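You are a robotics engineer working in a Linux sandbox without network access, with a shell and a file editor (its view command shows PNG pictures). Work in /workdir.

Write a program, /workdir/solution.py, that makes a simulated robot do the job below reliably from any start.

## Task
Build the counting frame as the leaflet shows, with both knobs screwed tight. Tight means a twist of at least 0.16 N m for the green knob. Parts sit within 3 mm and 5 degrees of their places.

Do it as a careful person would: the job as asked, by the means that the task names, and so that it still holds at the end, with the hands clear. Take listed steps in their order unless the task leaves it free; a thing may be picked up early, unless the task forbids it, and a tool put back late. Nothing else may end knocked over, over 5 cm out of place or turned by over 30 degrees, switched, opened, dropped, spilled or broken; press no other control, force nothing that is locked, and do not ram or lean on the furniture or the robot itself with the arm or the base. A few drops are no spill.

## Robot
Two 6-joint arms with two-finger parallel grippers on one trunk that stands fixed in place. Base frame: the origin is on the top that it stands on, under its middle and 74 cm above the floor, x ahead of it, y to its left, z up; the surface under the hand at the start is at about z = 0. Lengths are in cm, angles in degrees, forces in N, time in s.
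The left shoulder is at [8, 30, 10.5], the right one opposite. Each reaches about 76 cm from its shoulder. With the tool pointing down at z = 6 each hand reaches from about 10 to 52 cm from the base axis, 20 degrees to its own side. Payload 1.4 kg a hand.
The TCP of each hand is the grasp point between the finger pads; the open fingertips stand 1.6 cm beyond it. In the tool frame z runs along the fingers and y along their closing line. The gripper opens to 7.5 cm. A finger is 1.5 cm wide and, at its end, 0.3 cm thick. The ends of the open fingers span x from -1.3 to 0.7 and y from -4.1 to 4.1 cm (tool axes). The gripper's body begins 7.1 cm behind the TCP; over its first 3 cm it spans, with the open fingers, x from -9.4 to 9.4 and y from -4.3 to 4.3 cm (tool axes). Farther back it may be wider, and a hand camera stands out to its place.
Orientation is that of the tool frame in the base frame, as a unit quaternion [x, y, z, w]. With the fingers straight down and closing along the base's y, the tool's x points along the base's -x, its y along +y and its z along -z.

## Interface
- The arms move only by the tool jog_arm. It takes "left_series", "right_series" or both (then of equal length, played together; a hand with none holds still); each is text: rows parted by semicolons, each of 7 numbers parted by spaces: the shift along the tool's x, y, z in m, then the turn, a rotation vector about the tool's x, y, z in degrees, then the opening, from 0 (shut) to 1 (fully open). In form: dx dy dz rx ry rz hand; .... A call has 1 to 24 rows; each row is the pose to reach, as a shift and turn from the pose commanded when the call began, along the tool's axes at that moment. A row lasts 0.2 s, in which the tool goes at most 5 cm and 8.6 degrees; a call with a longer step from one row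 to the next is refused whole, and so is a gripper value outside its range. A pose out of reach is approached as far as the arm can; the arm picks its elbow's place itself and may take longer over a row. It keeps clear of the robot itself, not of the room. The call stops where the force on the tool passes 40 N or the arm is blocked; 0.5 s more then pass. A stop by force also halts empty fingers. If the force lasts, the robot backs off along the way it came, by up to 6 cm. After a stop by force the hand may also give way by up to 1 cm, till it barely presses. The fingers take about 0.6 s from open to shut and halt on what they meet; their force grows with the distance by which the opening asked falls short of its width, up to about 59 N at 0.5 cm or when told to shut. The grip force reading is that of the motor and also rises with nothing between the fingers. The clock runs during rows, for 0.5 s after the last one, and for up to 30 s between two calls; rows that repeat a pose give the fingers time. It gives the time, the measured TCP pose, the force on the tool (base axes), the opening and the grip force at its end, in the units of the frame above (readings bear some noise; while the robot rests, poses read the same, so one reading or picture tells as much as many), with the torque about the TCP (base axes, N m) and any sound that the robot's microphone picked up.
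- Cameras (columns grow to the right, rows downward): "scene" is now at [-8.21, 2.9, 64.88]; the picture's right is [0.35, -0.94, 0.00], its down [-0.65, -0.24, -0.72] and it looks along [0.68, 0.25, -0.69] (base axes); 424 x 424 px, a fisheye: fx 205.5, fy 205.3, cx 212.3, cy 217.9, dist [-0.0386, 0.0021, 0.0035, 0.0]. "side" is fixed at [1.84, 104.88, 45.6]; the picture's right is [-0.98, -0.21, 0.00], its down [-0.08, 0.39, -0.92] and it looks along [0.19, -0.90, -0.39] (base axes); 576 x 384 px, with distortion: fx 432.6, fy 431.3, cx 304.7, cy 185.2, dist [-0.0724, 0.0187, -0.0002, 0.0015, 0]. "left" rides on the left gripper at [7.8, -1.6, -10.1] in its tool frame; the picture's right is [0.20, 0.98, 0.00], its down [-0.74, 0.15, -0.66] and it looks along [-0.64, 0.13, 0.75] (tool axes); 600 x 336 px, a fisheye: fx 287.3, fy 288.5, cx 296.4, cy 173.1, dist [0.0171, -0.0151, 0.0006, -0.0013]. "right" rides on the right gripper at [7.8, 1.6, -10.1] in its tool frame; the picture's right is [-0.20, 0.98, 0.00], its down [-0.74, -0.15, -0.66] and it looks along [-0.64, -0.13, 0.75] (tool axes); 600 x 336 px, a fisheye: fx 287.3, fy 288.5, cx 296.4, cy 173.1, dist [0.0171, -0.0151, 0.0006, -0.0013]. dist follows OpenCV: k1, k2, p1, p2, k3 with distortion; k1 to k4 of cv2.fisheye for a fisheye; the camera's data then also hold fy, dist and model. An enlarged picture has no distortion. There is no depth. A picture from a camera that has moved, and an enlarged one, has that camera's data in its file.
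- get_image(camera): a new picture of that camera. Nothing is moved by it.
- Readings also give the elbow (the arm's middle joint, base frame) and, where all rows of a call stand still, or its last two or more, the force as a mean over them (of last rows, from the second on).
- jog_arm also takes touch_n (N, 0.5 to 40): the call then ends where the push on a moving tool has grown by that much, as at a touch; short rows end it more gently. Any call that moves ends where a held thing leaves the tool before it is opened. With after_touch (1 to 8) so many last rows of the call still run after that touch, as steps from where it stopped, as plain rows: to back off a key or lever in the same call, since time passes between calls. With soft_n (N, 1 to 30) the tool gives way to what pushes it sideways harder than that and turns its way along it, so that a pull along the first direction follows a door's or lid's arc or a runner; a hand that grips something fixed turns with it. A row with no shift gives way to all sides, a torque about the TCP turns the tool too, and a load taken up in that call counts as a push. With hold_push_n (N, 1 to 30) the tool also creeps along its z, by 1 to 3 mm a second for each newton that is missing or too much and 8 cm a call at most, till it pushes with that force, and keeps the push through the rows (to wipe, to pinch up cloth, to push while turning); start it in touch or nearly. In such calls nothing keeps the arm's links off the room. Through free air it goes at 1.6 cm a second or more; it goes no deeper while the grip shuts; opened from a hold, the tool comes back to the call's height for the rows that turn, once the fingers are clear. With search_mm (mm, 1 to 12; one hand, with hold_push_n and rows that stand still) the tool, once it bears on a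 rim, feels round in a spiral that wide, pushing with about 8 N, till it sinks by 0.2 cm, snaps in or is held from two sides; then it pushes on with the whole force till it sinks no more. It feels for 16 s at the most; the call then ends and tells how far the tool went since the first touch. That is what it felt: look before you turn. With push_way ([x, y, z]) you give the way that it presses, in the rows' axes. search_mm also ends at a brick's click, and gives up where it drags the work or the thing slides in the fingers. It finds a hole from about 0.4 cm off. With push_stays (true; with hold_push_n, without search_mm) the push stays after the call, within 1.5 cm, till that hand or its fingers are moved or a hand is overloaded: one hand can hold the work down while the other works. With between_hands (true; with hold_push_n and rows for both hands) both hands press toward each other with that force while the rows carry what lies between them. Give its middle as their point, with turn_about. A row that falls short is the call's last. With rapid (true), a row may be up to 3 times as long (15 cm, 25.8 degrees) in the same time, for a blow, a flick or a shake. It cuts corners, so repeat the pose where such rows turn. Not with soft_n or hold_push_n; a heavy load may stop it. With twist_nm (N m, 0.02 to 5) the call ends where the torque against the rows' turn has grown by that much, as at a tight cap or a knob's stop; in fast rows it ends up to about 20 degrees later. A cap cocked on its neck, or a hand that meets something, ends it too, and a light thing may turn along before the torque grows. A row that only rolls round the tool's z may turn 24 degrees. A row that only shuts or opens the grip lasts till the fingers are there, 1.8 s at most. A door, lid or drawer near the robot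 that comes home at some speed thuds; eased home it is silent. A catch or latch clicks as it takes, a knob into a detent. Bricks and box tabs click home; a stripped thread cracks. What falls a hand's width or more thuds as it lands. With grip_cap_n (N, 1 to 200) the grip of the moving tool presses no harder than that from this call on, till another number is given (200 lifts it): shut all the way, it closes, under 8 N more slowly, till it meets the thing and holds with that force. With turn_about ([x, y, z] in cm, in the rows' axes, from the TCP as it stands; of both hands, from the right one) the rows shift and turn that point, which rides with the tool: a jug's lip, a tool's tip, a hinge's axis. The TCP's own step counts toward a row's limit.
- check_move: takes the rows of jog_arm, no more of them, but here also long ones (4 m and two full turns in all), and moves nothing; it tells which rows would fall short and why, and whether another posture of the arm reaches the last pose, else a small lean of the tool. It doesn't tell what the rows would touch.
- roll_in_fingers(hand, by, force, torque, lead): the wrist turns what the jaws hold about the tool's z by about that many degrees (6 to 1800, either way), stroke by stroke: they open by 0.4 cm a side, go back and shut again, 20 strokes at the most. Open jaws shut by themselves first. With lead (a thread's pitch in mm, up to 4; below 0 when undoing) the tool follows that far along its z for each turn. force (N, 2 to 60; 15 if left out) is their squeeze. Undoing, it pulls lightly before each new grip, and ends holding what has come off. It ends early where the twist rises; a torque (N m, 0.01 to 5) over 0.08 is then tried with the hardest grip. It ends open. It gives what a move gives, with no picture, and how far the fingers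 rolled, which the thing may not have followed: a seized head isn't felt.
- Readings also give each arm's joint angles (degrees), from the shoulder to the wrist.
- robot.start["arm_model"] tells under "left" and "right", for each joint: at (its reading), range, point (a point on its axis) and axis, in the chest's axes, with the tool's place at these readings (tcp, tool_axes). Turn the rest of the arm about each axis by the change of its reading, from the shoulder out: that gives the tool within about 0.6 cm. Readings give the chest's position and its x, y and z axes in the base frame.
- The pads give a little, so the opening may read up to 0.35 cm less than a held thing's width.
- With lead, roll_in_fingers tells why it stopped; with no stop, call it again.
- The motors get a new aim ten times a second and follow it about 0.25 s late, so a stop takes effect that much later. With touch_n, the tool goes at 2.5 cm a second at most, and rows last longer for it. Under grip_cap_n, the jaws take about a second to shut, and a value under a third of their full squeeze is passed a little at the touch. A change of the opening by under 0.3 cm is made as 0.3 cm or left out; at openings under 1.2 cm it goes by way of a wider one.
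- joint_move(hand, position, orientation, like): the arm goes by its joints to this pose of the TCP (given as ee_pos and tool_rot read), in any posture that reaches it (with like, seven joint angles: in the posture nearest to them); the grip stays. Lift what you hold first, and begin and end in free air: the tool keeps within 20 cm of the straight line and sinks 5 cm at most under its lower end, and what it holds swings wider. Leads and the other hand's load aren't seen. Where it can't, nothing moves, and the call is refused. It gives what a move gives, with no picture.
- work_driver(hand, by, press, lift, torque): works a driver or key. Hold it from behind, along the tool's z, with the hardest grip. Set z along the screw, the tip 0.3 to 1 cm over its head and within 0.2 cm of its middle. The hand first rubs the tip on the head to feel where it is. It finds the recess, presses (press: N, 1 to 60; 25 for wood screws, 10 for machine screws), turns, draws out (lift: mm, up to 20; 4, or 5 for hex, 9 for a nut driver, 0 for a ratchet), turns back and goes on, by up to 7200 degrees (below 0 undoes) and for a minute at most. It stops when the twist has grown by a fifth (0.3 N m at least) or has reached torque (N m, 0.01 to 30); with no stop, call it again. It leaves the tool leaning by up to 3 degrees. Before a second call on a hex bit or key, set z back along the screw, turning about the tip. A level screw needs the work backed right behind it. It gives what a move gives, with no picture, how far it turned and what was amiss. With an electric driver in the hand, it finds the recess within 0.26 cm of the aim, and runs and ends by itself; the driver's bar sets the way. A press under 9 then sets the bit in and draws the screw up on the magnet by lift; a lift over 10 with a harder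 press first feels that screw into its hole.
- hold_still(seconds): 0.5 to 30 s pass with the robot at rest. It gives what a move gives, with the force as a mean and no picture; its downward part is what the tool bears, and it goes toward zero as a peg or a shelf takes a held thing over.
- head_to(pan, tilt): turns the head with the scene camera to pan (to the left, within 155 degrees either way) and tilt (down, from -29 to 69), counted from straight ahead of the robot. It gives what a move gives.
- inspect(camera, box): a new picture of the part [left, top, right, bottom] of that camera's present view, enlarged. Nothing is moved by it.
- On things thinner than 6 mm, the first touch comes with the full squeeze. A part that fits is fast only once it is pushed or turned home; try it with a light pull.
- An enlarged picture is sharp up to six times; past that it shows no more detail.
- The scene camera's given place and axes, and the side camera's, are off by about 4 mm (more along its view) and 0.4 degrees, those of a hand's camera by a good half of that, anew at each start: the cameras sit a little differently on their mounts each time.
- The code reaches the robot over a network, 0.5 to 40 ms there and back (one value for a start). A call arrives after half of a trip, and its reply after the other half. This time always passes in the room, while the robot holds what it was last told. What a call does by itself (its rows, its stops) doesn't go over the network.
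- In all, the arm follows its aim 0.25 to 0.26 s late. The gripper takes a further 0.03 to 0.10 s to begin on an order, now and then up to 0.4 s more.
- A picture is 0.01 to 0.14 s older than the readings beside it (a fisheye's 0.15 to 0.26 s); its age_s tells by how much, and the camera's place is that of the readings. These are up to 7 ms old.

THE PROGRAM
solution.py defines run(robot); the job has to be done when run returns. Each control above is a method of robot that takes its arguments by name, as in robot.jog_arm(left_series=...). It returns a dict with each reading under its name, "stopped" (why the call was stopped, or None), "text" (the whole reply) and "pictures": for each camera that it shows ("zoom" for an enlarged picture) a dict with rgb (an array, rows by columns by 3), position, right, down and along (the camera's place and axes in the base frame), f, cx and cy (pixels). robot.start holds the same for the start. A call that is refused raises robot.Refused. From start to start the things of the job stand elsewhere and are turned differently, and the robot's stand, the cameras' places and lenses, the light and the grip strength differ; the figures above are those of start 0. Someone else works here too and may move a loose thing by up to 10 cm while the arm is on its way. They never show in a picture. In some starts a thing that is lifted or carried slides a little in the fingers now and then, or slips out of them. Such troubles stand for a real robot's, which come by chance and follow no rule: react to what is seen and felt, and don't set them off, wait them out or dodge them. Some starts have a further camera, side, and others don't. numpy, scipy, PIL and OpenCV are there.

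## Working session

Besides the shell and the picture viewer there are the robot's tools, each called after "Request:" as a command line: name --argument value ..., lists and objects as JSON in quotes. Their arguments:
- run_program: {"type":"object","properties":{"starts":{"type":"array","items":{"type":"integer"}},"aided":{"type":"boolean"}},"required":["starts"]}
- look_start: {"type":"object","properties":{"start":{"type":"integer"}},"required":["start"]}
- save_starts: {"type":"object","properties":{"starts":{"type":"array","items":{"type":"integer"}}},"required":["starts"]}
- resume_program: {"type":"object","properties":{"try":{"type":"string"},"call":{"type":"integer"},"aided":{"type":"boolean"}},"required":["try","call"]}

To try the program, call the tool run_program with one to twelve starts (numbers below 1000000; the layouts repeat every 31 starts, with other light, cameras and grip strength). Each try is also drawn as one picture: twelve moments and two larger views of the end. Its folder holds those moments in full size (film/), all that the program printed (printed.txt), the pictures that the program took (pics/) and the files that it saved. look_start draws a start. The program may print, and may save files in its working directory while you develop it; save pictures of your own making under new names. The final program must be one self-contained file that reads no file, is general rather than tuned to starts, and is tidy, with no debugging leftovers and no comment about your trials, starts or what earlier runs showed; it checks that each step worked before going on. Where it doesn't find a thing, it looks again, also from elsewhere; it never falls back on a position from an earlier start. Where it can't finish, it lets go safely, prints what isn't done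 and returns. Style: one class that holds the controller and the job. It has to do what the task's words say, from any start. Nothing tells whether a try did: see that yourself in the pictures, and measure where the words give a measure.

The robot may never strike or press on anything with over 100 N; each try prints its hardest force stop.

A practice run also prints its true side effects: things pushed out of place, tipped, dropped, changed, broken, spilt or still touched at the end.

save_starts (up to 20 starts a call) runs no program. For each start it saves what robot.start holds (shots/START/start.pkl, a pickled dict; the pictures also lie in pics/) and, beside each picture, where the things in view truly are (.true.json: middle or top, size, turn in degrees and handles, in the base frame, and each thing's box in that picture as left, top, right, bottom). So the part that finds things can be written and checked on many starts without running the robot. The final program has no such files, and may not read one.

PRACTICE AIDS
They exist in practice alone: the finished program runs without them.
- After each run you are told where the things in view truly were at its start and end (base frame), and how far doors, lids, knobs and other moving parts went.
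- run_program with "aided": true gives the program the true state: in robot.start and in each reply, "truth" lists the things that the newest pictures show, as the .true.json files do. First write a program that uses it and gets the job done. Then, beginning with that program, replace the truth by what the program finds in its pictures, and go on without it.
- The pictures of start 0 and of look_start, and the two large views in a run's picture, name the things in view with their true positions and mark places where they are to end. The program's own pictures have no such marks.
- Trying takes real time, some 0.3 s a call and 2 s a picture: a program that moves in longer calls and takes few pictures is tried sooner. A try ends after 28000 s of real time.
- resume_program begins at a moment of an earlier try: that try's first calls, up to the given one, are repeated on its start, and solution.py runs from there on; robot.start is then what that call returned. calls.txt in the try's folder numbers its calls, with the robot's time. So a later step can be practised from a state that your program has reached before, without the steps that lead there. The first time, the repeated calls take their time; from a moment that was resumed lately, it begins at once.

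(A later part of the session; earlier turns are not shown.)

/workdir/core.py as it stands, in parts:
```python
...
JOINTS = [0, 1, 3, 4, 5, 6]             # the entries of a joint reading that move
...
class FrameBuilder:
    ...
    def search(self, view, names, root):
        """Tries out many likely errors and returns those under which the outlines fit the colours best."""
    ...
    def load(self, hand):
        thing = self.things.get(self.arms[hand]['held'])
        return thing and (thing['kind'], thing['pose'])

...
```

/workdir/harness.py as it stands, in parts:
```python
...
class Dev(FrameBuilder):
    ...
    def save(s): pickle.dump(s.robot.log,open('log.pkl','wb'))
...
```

View /workdir/runs/041_start35/film.png

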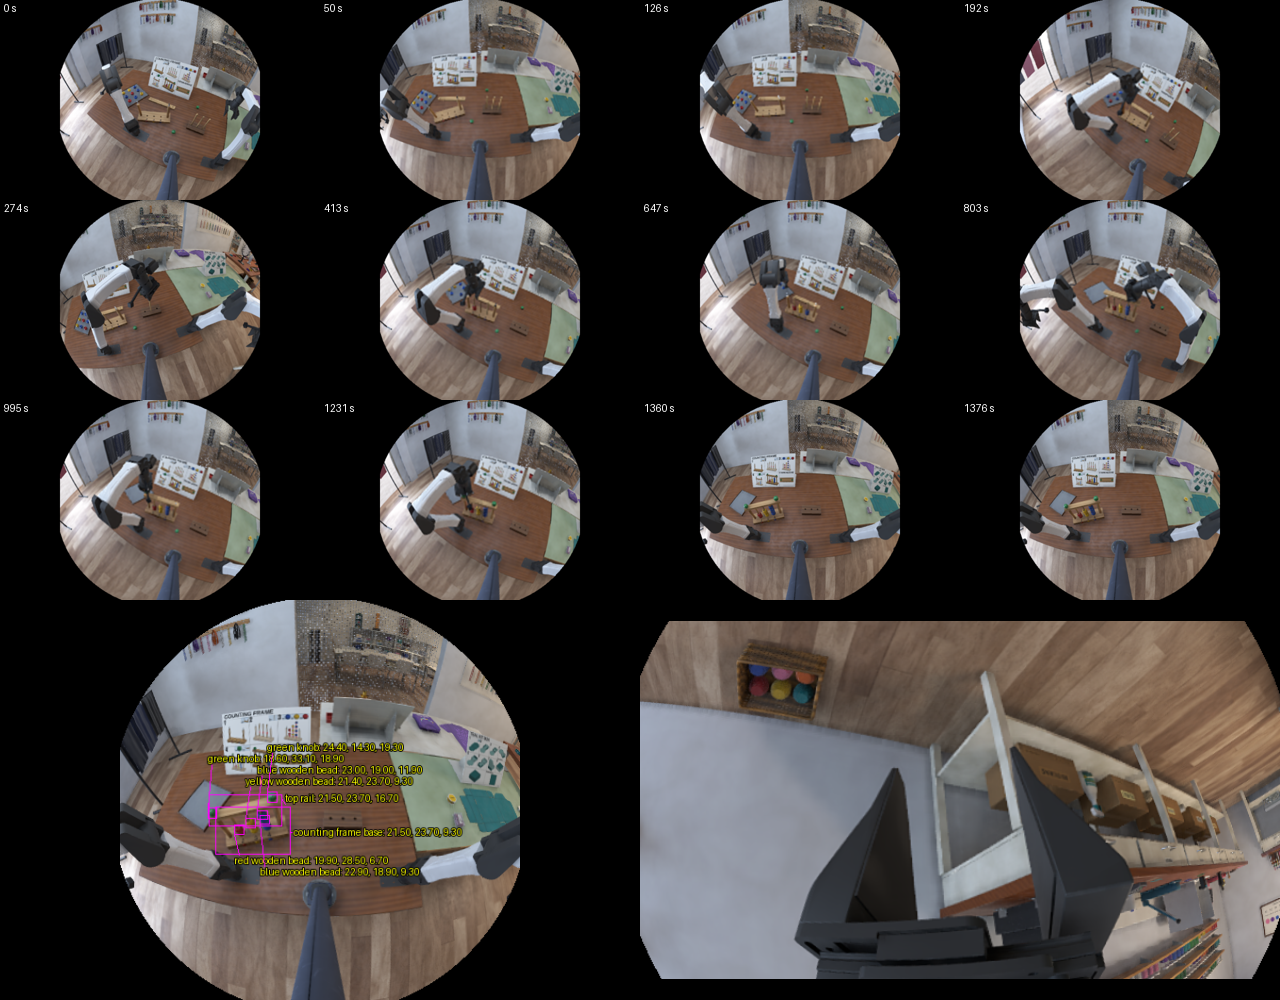

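```bash
cd /workdir && for s in 52 26 43 47; do echo "#### $s"; grep -n "APPROACH.*knob\|== tighten\|== shift" runs/041_start$s/log.txt | cut -c1-110 | tail -9; grep -m1 -B14 "does not get to" runs/041_start$s/log.txt | grep -v "see \|confirm" | cut -c1-250; done
```

```text
#### 52
495:APPROACH right knob 1 [  6.1  -10.66   1.99] tilt 35
524:== tighten(-9.8,) real 1320: call 598 t=956.4
525:APPROACH left knob 2 [32.94  4.95 20.1 ] tilt 35
583:== tighten(9.8,) real 1757: call 729 t=1246.9
584:APPROACH right knob 1 [18.54 15.47 19.99] tilt 43
631:== tighten(9.8,) real 1848: call 770 t=1330.4
632:APPROACH right knob 1 [18.47 15.41 19.9 ] tilt 43
669:== tighten(9.8,) real 1881: call 792 t=1372.4
670:APPROACH right knob 1 [18.47 15.4  19.9 ] tilt 43
  [738] glide [-0.13  0.11  0.08] rot [0.2 0.1 0.1] F [0.8, -2.4, 1.2]
  [739] settle x1 0.19 -> 0.08
  [739] at knob 1: true [18.5, 16.3, 19.3] yaw 25.0 tilt 0 | est-true [ 0.22 -0.05 -0.01] lean 0.0
  [744] swing 6 0 None [128.  21.] M [-0.07, 0.1, 0.09] F [2.0, -5.8, 1.8] z 19.29 true [18.5, 16.3, 19.2] yaw -87.0 tilt 0 | est-true [ 0.22 -0.05  0.09] lean 0.0 true [26.3, 10.3, 9.3] yaw 142.0 tilt 0 
  [750] nod short -0.36 F [2.3, 6.2, 2.9] knob 1: true [18.5, 16.3, 19.2] yaw -87.0 tilt 0 | est-true [ 0.25 -0.02  0.05] lean 0.0
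  [751] nod short -0.23 F [3.3, 7.0, 2.2] knob 1: true [18.5, 16.3, 19.2] yaw -87.0 tilt 0 | est-true [ 0.25 -0.02  0.05] lean 0.0
  [753] swing 6 0 None [128.  21.] M [-0.07, -0.01, 0.11] F [0.0, -8.6, 0.7] z 19.25 true [18.4, 16.2, 19.2] yaw 158.0 tilt 0 | est-true [0.35 0.08 0.05] lean 0.0 true [26.2, 10.2, 9.3] yaw 143.0 tilt 0 
  [759] nod short 0.26 F [3.6, 8.0, 4.2] knob 1: true [18.4, 16.2, 19.2] yaw 158.0 tilt 0 | est-true [ 0.25 -0.02  0.02] lean 0.0
Setback: the right hand does not get to [18.6 16.2 19.4].
#### 26
498:APPROACH right knob 2 [ 35.29 -23.82   1.89] tilt 43
526:== tighten(-9.8,) real 1300: call 615 t=1049.2
527:APPROACH left knob 1 [29.99  4.15 20.06] tilt 35
584:== tighten(9.8,) real 1725: call 745 t=1342.1
585:APPROACH right knob 2 [19.58 18.64 19.98] tilt 43
649:== tighten(9.8,) real 1894: call 819 t=1482.3
650:APPROACH right knob 2 [19.5  18.65 19.81] tilt 43
708:== tighten(9.8,) real 2003: call 874 t=1580.4
709:APPROACH right knob 2 [19.34 18.57 19.73] tilt 43
  [784] nod short 0.09 F [1.1, 2.8, -2.0] knob 2: true [19.7, 19.4, 19.2] yaw 80.0 tilt 0 | est-true [0.08 0.04 0.02] lean 0.0
  [786] swing 6 0 None [110.  32.] M [-0.13, -0.05, 0.14] F [-1.0, -8.5, 2.1] z 19.22 true [19.7, 19.3, 19.2] yaw -4.0 tilt 0 | est-true [0.08 0.14 0.02] lean 0.0 true [25.5, 11.4, 9.3] yaw 126.0 tilt 0 
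  [792] nod short -0.19 F [2.2, 5.5, 0.3] knob 2: true [19.7, 19.3, 19.2] yaw -5.0 tilt 0 | est-true [ 0.01  0.11 -0.01] lean 0.0
  [794] swing 6 0 None [110.  32.] M [-0.05, -0.15, 0.12] F [-0.9, -9.3, 1.7] z 19.19 true [19.7, 19.3, 19.2] yaw -88.0 tilt 0 | est-true [ 0.01  0.11 -0.01] lean 0.0 true [25.5, 11.4, 9.3] yaw 126.0 tilt 0 
  [801] swing 6 0 None [110.  32.] M [-0.08, -0.06, 0.07] F [-0.1, -8.8, 1.1] z 19.16 true [19.7, 19.3, 19.1] yaw -171.0 tilt 0 | est-true [0.01 0.1  0.06] lean 0.0 true [25.4, 11.4, 9.3] yaw 126.0 tilt 0 
  [807] nod short 0.05 F [2.8, 4.8, 2.0] knob 2: true [19.7, 19.3, 19.1] yaw -171.0 tilt 0 | est-true [-0.    0.1   0.04] lean 0.0
Setback: the right hand does not get to [19.7 19.4 19.3].
#### 43
92:== shift_base() real 101: call 37 t=81.9
493:APPROACH right knob 2 [17.74 -3.27  1.89] tilt 43
519:APPROACH left knob 1 [ 17.08 -12.78   2.09] tilt 27
547:== tighten(-9.8,) real 1400: call 660 t=1142.2
548:APPROACH right knob 2 [13.25 18.99 19.98] tilt 43
627:== tighten(-9.8,) real 1655: call 775 t=1354.1
628:APPROACH right knob 2 [13.18 18.99 19.73] tilt 43
694:== tighten(9.8,) real 1969: call 892 t=1563.2
695:APPROACH left knob 1 [27.12  6.98 20.06] tilt 35
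  [738] swing 6 0 None [123.  34.] M [0.07, -0.03, 0.09] F [1.6, -4.1, 4.4] z 19.13 true [13.3, 19.8, 19.1] yaw 40.0 tilt 0 | est-true [-0.   -0.03  0.03] lean 0.0 true [20.5, 13.1, 9.3] yaw -43.0 tilt 0 
  [744] nod short 0.38 F [-3.9, -6.6, -4.1] knob 2: true [13.3, 19.8, 19.1] yaw 40.0 tilt 0 | est-true [-0.   -0.02  0.  ] lean 0.0
  [746] swing 6 0 None [123.  34.] M [-0.07, 0.0, 0.12] F [1.3, -8.1, 1.3] z 19.10 true [13.3, 19.8, 19.0] yaw -55.0 tilt 0 | est-true [-0.   -0.02  0.1 ] lean 0.0 true [20.5, 13.1, 9.3] yaw -43.0 tilt 0 
  [752] nod short 0.03 F [0.8, 4.7, 0.0] knob 2: true [13.3, 19.8, 19.0] yaw -55.0 tilt 0 | est-true [-0.02 -0.03  0.07] lean 0.0
  [754] swing 6 0 None [123.  34.] M [0.0, -0.03, 0.06] F [1.8, -9.0, 0.4] z 19.07 true [13.3, 19.7, 19.0] yaw -151.0 tilt 0 | est-true [-0.02  0.07  0.07] lean 0.0 true [20.5, 13.1, 9.3] yaw -43.0 tilt 0 
  [760] nod short 0.11 F [3.9, 9.6, 5.7] knob 2: true [13.3, 19.7, 19.0] yaw -152.0 tilt 0 | est-true [-0.03  0.06  0.05] lean 0.0
Setback: the right hand does not get to [13.3 19.8 19.2].
#### 47
480:APPROACH right knob 2 [ 50.55 -40.78   1.99] tilt 35
505:APPROACH right knob 1 [ 15.82 -25.45   2.33] tilt 15
521:APPROACH right knob 1 [23.43 -9.    2.09] tilt 27
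545:== tighten(-9.8,) real 1277: call 580 t=945.2
546:APPROACH left knob 2 [ 18.07 -15.74  20.  ] tilt 43
615:== tighten(-9.8,) real 1545: call 686 t=1157.6
616:APPROACH left knob 2 [ 18.04 -15.71  19.65] tilt 43
656:== tighten(9.8,) real 1796: call 766 t=1316.2
657:APPROACH right knob 1 [ 37.09 -17.32  20.16] tilt 35
  [640] swing 6 0 None [ -34. -123.] M [-0.07, -0.08, 0.1] F [-5.4, 6.1, 0.4] z 19.12 true [18.3, -16.5, 19.1] yaw -49.0 tilt 0 | est-true [0.06 0.15 0.02] lean 0.0 true [28.1, -16.9, 9.3] yaw -2.0 tilt 0 
  [642] !! None ["left hand out of reach, approached as far as the arm can: row 1 (row 1: the arm can't take that pose from this posture; short by 0.0 cm and 3.0 degrees)"]
  [647] swing 6 0 None [ -33. -123.] M [-0.01, -0.05, 0.12] F [-4.2, 5.6, 0.7] z 19.08 true [18.3, -16.5, 19.0] yaw -143.0 tilt 0 | est-true [0.03 0.23 0.08] lean 0.0 true [28.0, -16.9, 9.3] yaw -2.0 tilt 0 
  [653] swing 6 0 None [ -27. -123.] M [0.04, -0.1, 0.09] F [-5.6, 5.8, 0.6] z 19.06 true [18.3, -16.5, 19.0] yaw 115.0 tilt 0 | est-true [0.   0.24 0.06] lean 0.0 true [28.0, -16.9, 9.3] yaw -2.0 tilt 0 
  [659] swing 6 0 None [ -27. -123.] M [0.06, -0.15, 0.08] F [-5.9, 5.7, 0.7] z 19.03 true [18.2, -16.5, 19.0] yaw 13.0 tilt 0 | est-true [0.1  0.28 0.03] lean 0.0 true [28.0, -16.9, 9.3] yaw -3.0 tilt 0 
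  [665] swing 6 0 None [ -27. -123.] M [-0.11, -0.07, 0.1] F [-6.4, 5.1, 1.0] z 19.01 true [18.2, -16.5, 19.0] yaw -88.0 tilt 0 | est-true [0.12 0.28 0.01] lean 0.0 true [28.0, -16.9, 9.3] yaw -3.0 tilt 0 
  [670] nod short -0.40 F [1.0, -5.6, 0.8] knob 2: true [18.2, -16.5, 19.0] yaw -88.0 tilt 0 | est-true [ 0.09  0.3  -0.02] lean 0.0
  [671] nod short -0.42 F [1.2, -6.3, 0.6] knob 2: true [18.2, -16.5, 19.0] yaw -88.0 tilt 0 | est-true [ 0.09  0.3  -0.02] lean 0.0
  [672] nod short -0.14 F [0.8, -6.0, 2.2] knob 2: true [18.2, -16.5, 19.0] yaw -88.0 tilt 0 | est-true [ 0.09  0.3  -0.02] lean 0.0
Setback: the left hand does not get to [ 18.3 -16.2  19.2].
```

```bash
cd /workdir && cat > t66.py <<'EOF'
from harness import *
for run,a,b,h in (('041_start52',751,760,'right'),('041_start26',801,808,'right'),('041_start47',664,673,'left'),('041_start43',753,761,'right')):
    L=pickle.load(open(f'runs/{run}/log.pkl','rb')); print(run)
    for n,name,k,r in L:
        if a<=n<=b and name=='jog_arm':
            print(n,len(k[h+'_series'].split(';')),np.array(r[h+'_joint angles'])[JOINTS],r[h+'_ee_pos'],r[h+'_wrist_force'],r[h+'_gripper_width'])
EOF
python3 t66.py
```

```text
041_start52
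751 2 [ 66.9  36.1  40.3  76.8  49.2 -59.4] [17.5, 17.39, 22.33] [3.3, 7.0, 2.2] 4.62
752 1 [ 66.9  35.6  41.1  76.5  49.1 -59.4] [17.42, 17.26, 22.4] [2.3, 4.8, 0.2] 2.64
753 20 [ 87.3  35.   42.7  75.5 126.   60.7] [14.95, 17.92, 21.64] [0.0, -8.6, 0.7] 2.62
754 3 [ 87.3  35.7  41.1  76.5 126.6  60.9] [15.11, 17.97, 21.84] [0.5, -11.5, 0.0] 2.62
755 1 [ 87.3  35.6  41.2  74.9 126.6  60.9] [15.13, 18.48, 22.08] [0.8, -2.9, 0.0] 4.62
756 21 [ 66.8  35.9  41.7  75.8  49.  -59.4] [17.57, 17.41, 21.96] [-5.9, -8.6, -7.4] 4.62
759 3 [ 66.8  35.   40.6  76.5  49.1 -59.4] [17.46, 17.16, 23.16] [3.6, 8.0, 4.2] 4.62
760 24 [-27.2  18.9  56.4  79.9  65.9 -30.9] [42.99, -43.69, 24.6] [6.6, -4.7, 5.8] 4.62
041_start26
801 15 [ 80.4  37.   43.3  69.9 119.2  38.7] [19.95, 17.93, 19.74] [-0.1, -8.8, 1.1] 2.67
802 2 [ 80.4  36.9  43.4  69.8 119.6  39. ] [20.03, 18.0, 19.84] [-0.1, -2.9, 2.7] 2.67
803 1 [ 80.4  36.9  43.3  69.6 119.5  39.1] [20.02, 18.03, 19.84] [-0.4, -0.1, 3.0] 4.58
804 17 [ 65.1  39.5  39.1  73.3  56.8 -42.4] [20.85, 17.77, 19.83] [-0.8, 1.5, 2.4] 4.58
807 4 [ 65.1  38.6  39.3  73.2  56.6 -42.4] [20.8, 17.64, 20.5] [2.8, 4.8, 2.0] 4.58
808 5 [ 63.   39.7  31.6  81.4  55.8 -44.6] [21.68, 15.75, 22.6] [-5.2, -5.2, -3.7] 4.58
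041_start47
664 1 [ 83.   34.7  44.9  77.4 125.3  54.6] [18.35, -15.57, 20.29] [2.7, 1.9, 0.6] 2.68
665 18 [ 64.8  31.9  51.   71.8  53.  -49.2] [19.17, -15.31, 20.17] [-6.4, 5.1, 1.0] 2.68
666 3 [ 64.6  30.8  52.5  70.6  52.5 -49.2] [19.13, -15.24, 20.4] [4.7, -9.0, 6.1] 2.68
667 1 [ 64.8  30.9  52.5  70.7  52.5 -49.1] [19.05, -15.27, 20.36] [0.1, -1.4, 1.0] 4.56
668 19 [ 82.9  35.3  44.1  77.7 125.1  54.7] [18.4, -15.69, 20.23] [1.2, 3.7, -1.0] 4.56
670 3 [ 83.   34.9  44.2  77.6 125.3  54.7] [18.34, -15.64, 20.53] [1.0, -5.6, 0.8] 4.56
671 2 [ 83.   34.9  44.2  77.6 125.3  54.7] [18.33, -15.64, 20.55] [1.2, -6.3, 0.6] 4.56
672 3 [ 83.   34.5  44.2  77.6 125.3  54.7] [18.32, -15.59, 20.85] [0.8, -6.0, 2.2] 4.56
673 24 [  7.5  21.2  41.9  67.3 110.4  30.1] [52.36, 27.62, 33.27] [7.8, -1.5, 5.6] 4.56
041_start43
753 1 [ 72.8  37.   41.3  72.8  53.5 -44.4] [13.37, 18.81, 21.11] [1.4, 8.4, 0.8] 2.69
754 17 [ 90.1  37.2  41.1  73.  122.7  51.6] [11.98, 19.52, 20.68] [1.8, -9.0, 0.4] 2.69
755 2 [ 90.1  37.2  41.   72.9 123.1  51.6] [12.1, 19.56, 20.83] [-0.6, 3.6, 8.4] 2.69
756 1 [ 90.1  37.1  42.1  72.  123.1  51.7] [12.12, 19.69, 20.34] [0.9, 2.2, 2.8] 4.58
757 18 [ 72.9  37.7  40.5  72.7  53.6 -44.6] [13.41, 19.19, 20.97] [0.2, 1.8, 2.9] 4.58
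760 3 [ 72.8  36.9  40.5  72.8  53.6 -44.6] [13.39, 18.98, 21.63] [3.9, 9.6, 5.7] 4.58
761 5 [ 70.5  39.9  29.9  82.5  52.5 -47.2] [14.77, 17.47, 23.53] [0.3, 3.2, 3.0] 4.58
```

```bash
cd /workdir && cat > t67.py <<'EOF'
import re,glob,numpy as np
rows=[]
for f in sorted(glob.glob('runs/039_*/log.txt')+glob.glob('runs/041_*/log.txt')+glob.glob('runs/036_*/log.txt')):
    for seg in open(f).read().split('== ')[1:]:
        if not seg.startswith('tighten'): continue
        m=re.search(r'APPROACH (\w+) .* tilt (\d+)',seg)
        S=re.findall(r'swing (\d+) \S+ None \[\s*(\S+?)\.?\s+(\S+?)\.?\].*? true \[(\S+), (\S+), (\S+)\] yaw.*?true \[(\S+), (\S+), \S+\] yaw (\S+)',seg)
        if not m or len(S)<8: continue
        S=np.array(S,float); A=S[S[:,0]==6]
        if len(A)<6: continue
        sh=np.array([8,30 if m[1]=='left' else -30]); r=A[0,3:5]-sh; u=r/np.linalg.norm(r); t=np.array([-u[1],u[0]])
        d=(A[-1,3:5]-A[0,3:5])/(len(A)-1); ang=(np.degrees(np.arctan2(u[1],u[0]))-A[0,8])%180
        w=lambda a:(a+180)%360-180
        rows.append((np.linalg.norm(r),f'{f[5:-8]:12} {m[1]:5} tilt {m[2]} r {np.linalg.norm(r):.0f} arc {np.mean(A[:,1]-A[:,2]):.0f} n {len(A)} radial {d@u:+.2f} tang {d@t:+.2f} axis-vs-radius {ang:.0f} dyaw {w(A[-1,8]-A[0,8]):.0f} final dyaw {w(S[-1,8]-A[-1,8]):.0f}'))
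for r in sorted(rows): print(r[1])
EOF
python3 t67.py
```

```text
041_start35  left  tilt 35 r 16 arc 56 n 23 radial -0.23 tang +0.05 axis-vs-radius 94 dyaw 11 final dyaw 0
036_start13  right tilt 35 r 17 arc 71 n 26 radial -0.10 tang -0.04 axis-vs-radius 58 dyaw 5 final dyaw 0
039_start13  right tilt 35 r 17 arc 77 n 24 radial -0.10 tang -0.05 axis-vs-radius 62 dyaw 6 final dyaw -17
041_start53  left  tilt 35 r 18 arc 81 n 23 radial -0.01 tang -0.02 axis-vs-radius 170 dyaw 1 final dyaw 0
041_start27  right tilt 27 r 19 arc 81 n 23 radial -0.00 tang +0.01 axis-vs-radius 82 dyaw 2 final dyaw 0
039_start20  right tilt 35 r 19 arc 81 n 23 radial -0.08 tang +0.06 axis-vs-radius 130 dyaw -4 final dyaw -2
041_start29  left  tilt 35 r 20 arc 95 n 20 radial +0.00 tang +0.00 axis-vs-radius 74 dyaw 0 final dyaw -2
041_start39  right tilt 35 r 23 arc 105 n 18 radial -0.02 tang +0.02 axis-vs-radius 162 dyaw -3 final dyaw 0
036_start11  left  tilt 35 r 25 arc 111 n 17 radial +0.00 tang +0.01 axis-vs-radius 61 dyaw 0 final dyaw 0
036_start7   right tilt 43 r 26 arc 112 n 17 radial -0.02 tang +0.02 axis-vs-radius 131 dyaw -1 final dyaw -1
041_start30  right tilt 35 r 26 arc 111 n 17 radial -0.00 tang +0.00 axis-vs-radius 140 dyaw -1 final dyaw 0
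039_start25  right tilt 35 r 26 arc 111 n 17 radial -0.09 tang +0.07 axis-vs-radius 118 dyaw -5 final dyaw 0
039_start2   left  tilt 43 r 26 arc 106 n 18 radial -0.00 tang +0.01 axis-vs-radius 26 dyaw -2 final dyaw 0
039_start25  left  tilt 35 r 27 arc 104 n 18 radial -0.01 tang -0.00 axis-vs-radius 21 dyaw 0 final dyaw 0
039_start19  right tilt 27 r 27 arc 118 n 16 radial -0.06 tang +0.03 axis-vs-radius 119 dyaw -3 final dyaw 0
041_start39  left  tilt 35 r 27 arc 105 n 18 radial +0.05 tang +0.06 axis-vs-radius 54 dyaw -3 final dyaw -11
041_start40  left  tilt 35 r 27 arc 99 n 19 radial -0.01 tang +0.00 axis-vs-radius 147 dyaw -1 final dyaw 0
041_start18  left  tilt 27 r 29 arc 105 n 18 radial +0.00 tang +0.00 axis-vs-radius 90 dyaw 1 final dyaw 0
036_start5   right tilt 35 r 29 arc 105 n 18 radial +0.01 tang +0.04 axis-vs-radius 152 dyaw -3 final dyaw 0
041_start27  right tilt 27 r 29 arc 110 n 17 radial +0.00 tang -0.00 axis-vs-radius 40 dyaw 0 final dyaw 0
041_start40  right tilt 35 r 30 arc 111 n 17 radial -0.04 tang -0.03 axis-vs-radius 87 dyaw -1 final dyaw 0
036_start11  right tilt 35 r 30 arc 105 n 18 radial -0.01 tang -0.01 axis-vs-radius 159 dyaw 0 final dyaw 0
036_start7   left  tilt 35 r 31 arc 105 n 18 radial -0.01 tang +0.01 axis-vs-radius 39 dyaw 0 final dyaw 0
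041_start43  left  tilt 35 r 31 arc 105 n 18 radial +0.12 tang +0.01 axis-vs-radius 175 dyaw -29 final dyaw 0
041_start29  left  tilt 27 r 31 arc 111 n 17 radial +0.00 tang +0.00 axis-vs-radius 38 dyaw 1 final dyaw 0
039_start10  left  tilt 35 r 31 arc 111 n 17 radial +0.01 tang +0.01 axis-vs-radius 58 dyaw 0 final dyaw 0
036_start13  right tilt 35 r 31 arc 119 n 16 radial +0.02 tang +0.02 axis-vs-radius 27 dyaw 1 final dyaw 0
039_start13  right tilt 35 r 32 arc 118 n 16 radial +0.01 tang -0.00 axis-vs-radius 29 dyaw 0 final dyaw 0
041_start47  right tilt 35 r 32 arc 100 n 19 radial +0.05 tang -0.01 axis-vs-radius 26 dyaw -14 final dyaw 0
039_start2   right tilt 35 r 32 arc 105 n 18 radial -0.01 tang -0.00 axis-vs-radius 117 dyaw 0 final dyaw 0
041_start30  left  tilt 35 r 33 arc 119 n 16 radial -0.00 tang +0.00 axis-vs-radius 54 dyaw 1 final dyaw 0
039_start23  left  tilt 35 r 33 arc 111 n 17 radial +0.03 tang +0.04 axis-vs-radius 145 dyaw -9 final dyaw 0
041_start26  left  tilt 35 r 35 arc 111 n 17 radial +0.04 tang +0.03 axis-vs-radius 178 dyaw -6 final dyaw 0
041_start18  left  tilt 35 r 35 arc 110 n 17 radial +0.00 tang +0.00 axis-vs-radius 123 dyaw 0 final dyaw 0
039_start20  right tilt 35 r 35 arc 112 n 17 radial +0.01 tang +0.02 axis-vs-radius 155 dyaw 0 final dyaw 0
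041_start52  left  tilt 35 r 36 arc 111 n 17 radial +0.04 tang +0.02 axis-vs-radius 163 dyaw -10 final dyaw 0
039_start21  left  tilt 35 r 36 arc 111 n 17 radial +0.05 tang +0.03 axis-vs-radius 163 dyaw -15 final dyaw -2
041_start53  left  tilt 43 r 36 arc 112 n 17 radial +0.06 tang +0.01 axis-vs-radius 158 dyaw -17 final dyaw 0
039_start19  right tilt 43 r 40 arc 118 n 16 radial +0.01 tang +0.01 axis-vs-radius 142 dyaw -2 final dyaw 0
039_start23  right tilt 43 r 44 arc 107 n 18 radial +0.00 tang +0.00 axis-vs-radius 105 dyaw 1 final dyaw -1
039_start10  left  tilt 43 r 45 arc 105 n 18 radial -0.00 tang -0.02 axis-vs-radius 37 dyaw 0 final dyaw 0
041_start52  right tilt 43 r 47 arc 104 n 16 radial +0.00 tang +0.00 axis-vs-radius 114 dyaw 0 final dyaw 0
041_start47  left  tilt 43 r 48 arc 89 n 9 radial -0.01 tang +0.00 axis-vs-radius 104 dyaw 0 final dyaw 0
041_start47  left  tilt 43 r 48 arc 91 n 12 radial -0.00 tang -0.01 axis-vs-radius 104 dyaw -1 final dyaw 0
039_start21  right tilt 43 r 49 arc 94 n 19 radial +0.00 tang +0.00 axis-vs-radius 120 dyaw 0 final dyaw 0
036_start5   left  tilt 43 r 50 arc 78 n 24 radial +0.01 tang -0.00 axis-vs-radius 171 dyaw -4 final dyaw -1
041_start43  right tilt 43 r 50 arc 88 n 10 radial -0.00 tang +0.01 axis-vs-radius 127 dyaw 0 final dyaw 0
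041_start43  right tilt 43 r 50 arc 89 n 11 radial -0.01 tang -0.00 axis-vs-radius 127 dyaw 0 final dyaw 0
041_start26  right tilt 43 r 51 arc 77 n 15 radial -0.00 tang +0.01 axis-vs-radius 130 dyaw 0 final dyaw 0
```

```bash
cd /workdir && ls runs/041_start43/film | tail -5; python3 -c "
from PIL import Image
im=Image.open('runs/041_start43/film.png'); print(im.size); im.crop((120,600,520,1000)).resize((1000,1000),Image.LANCZOS).save('/tmp/a.png')"
```

```text
07_956s.png
08_1304s.png
09_1608s.png
10_1789s.png
11_1882s.png
(1280, 1000)
```

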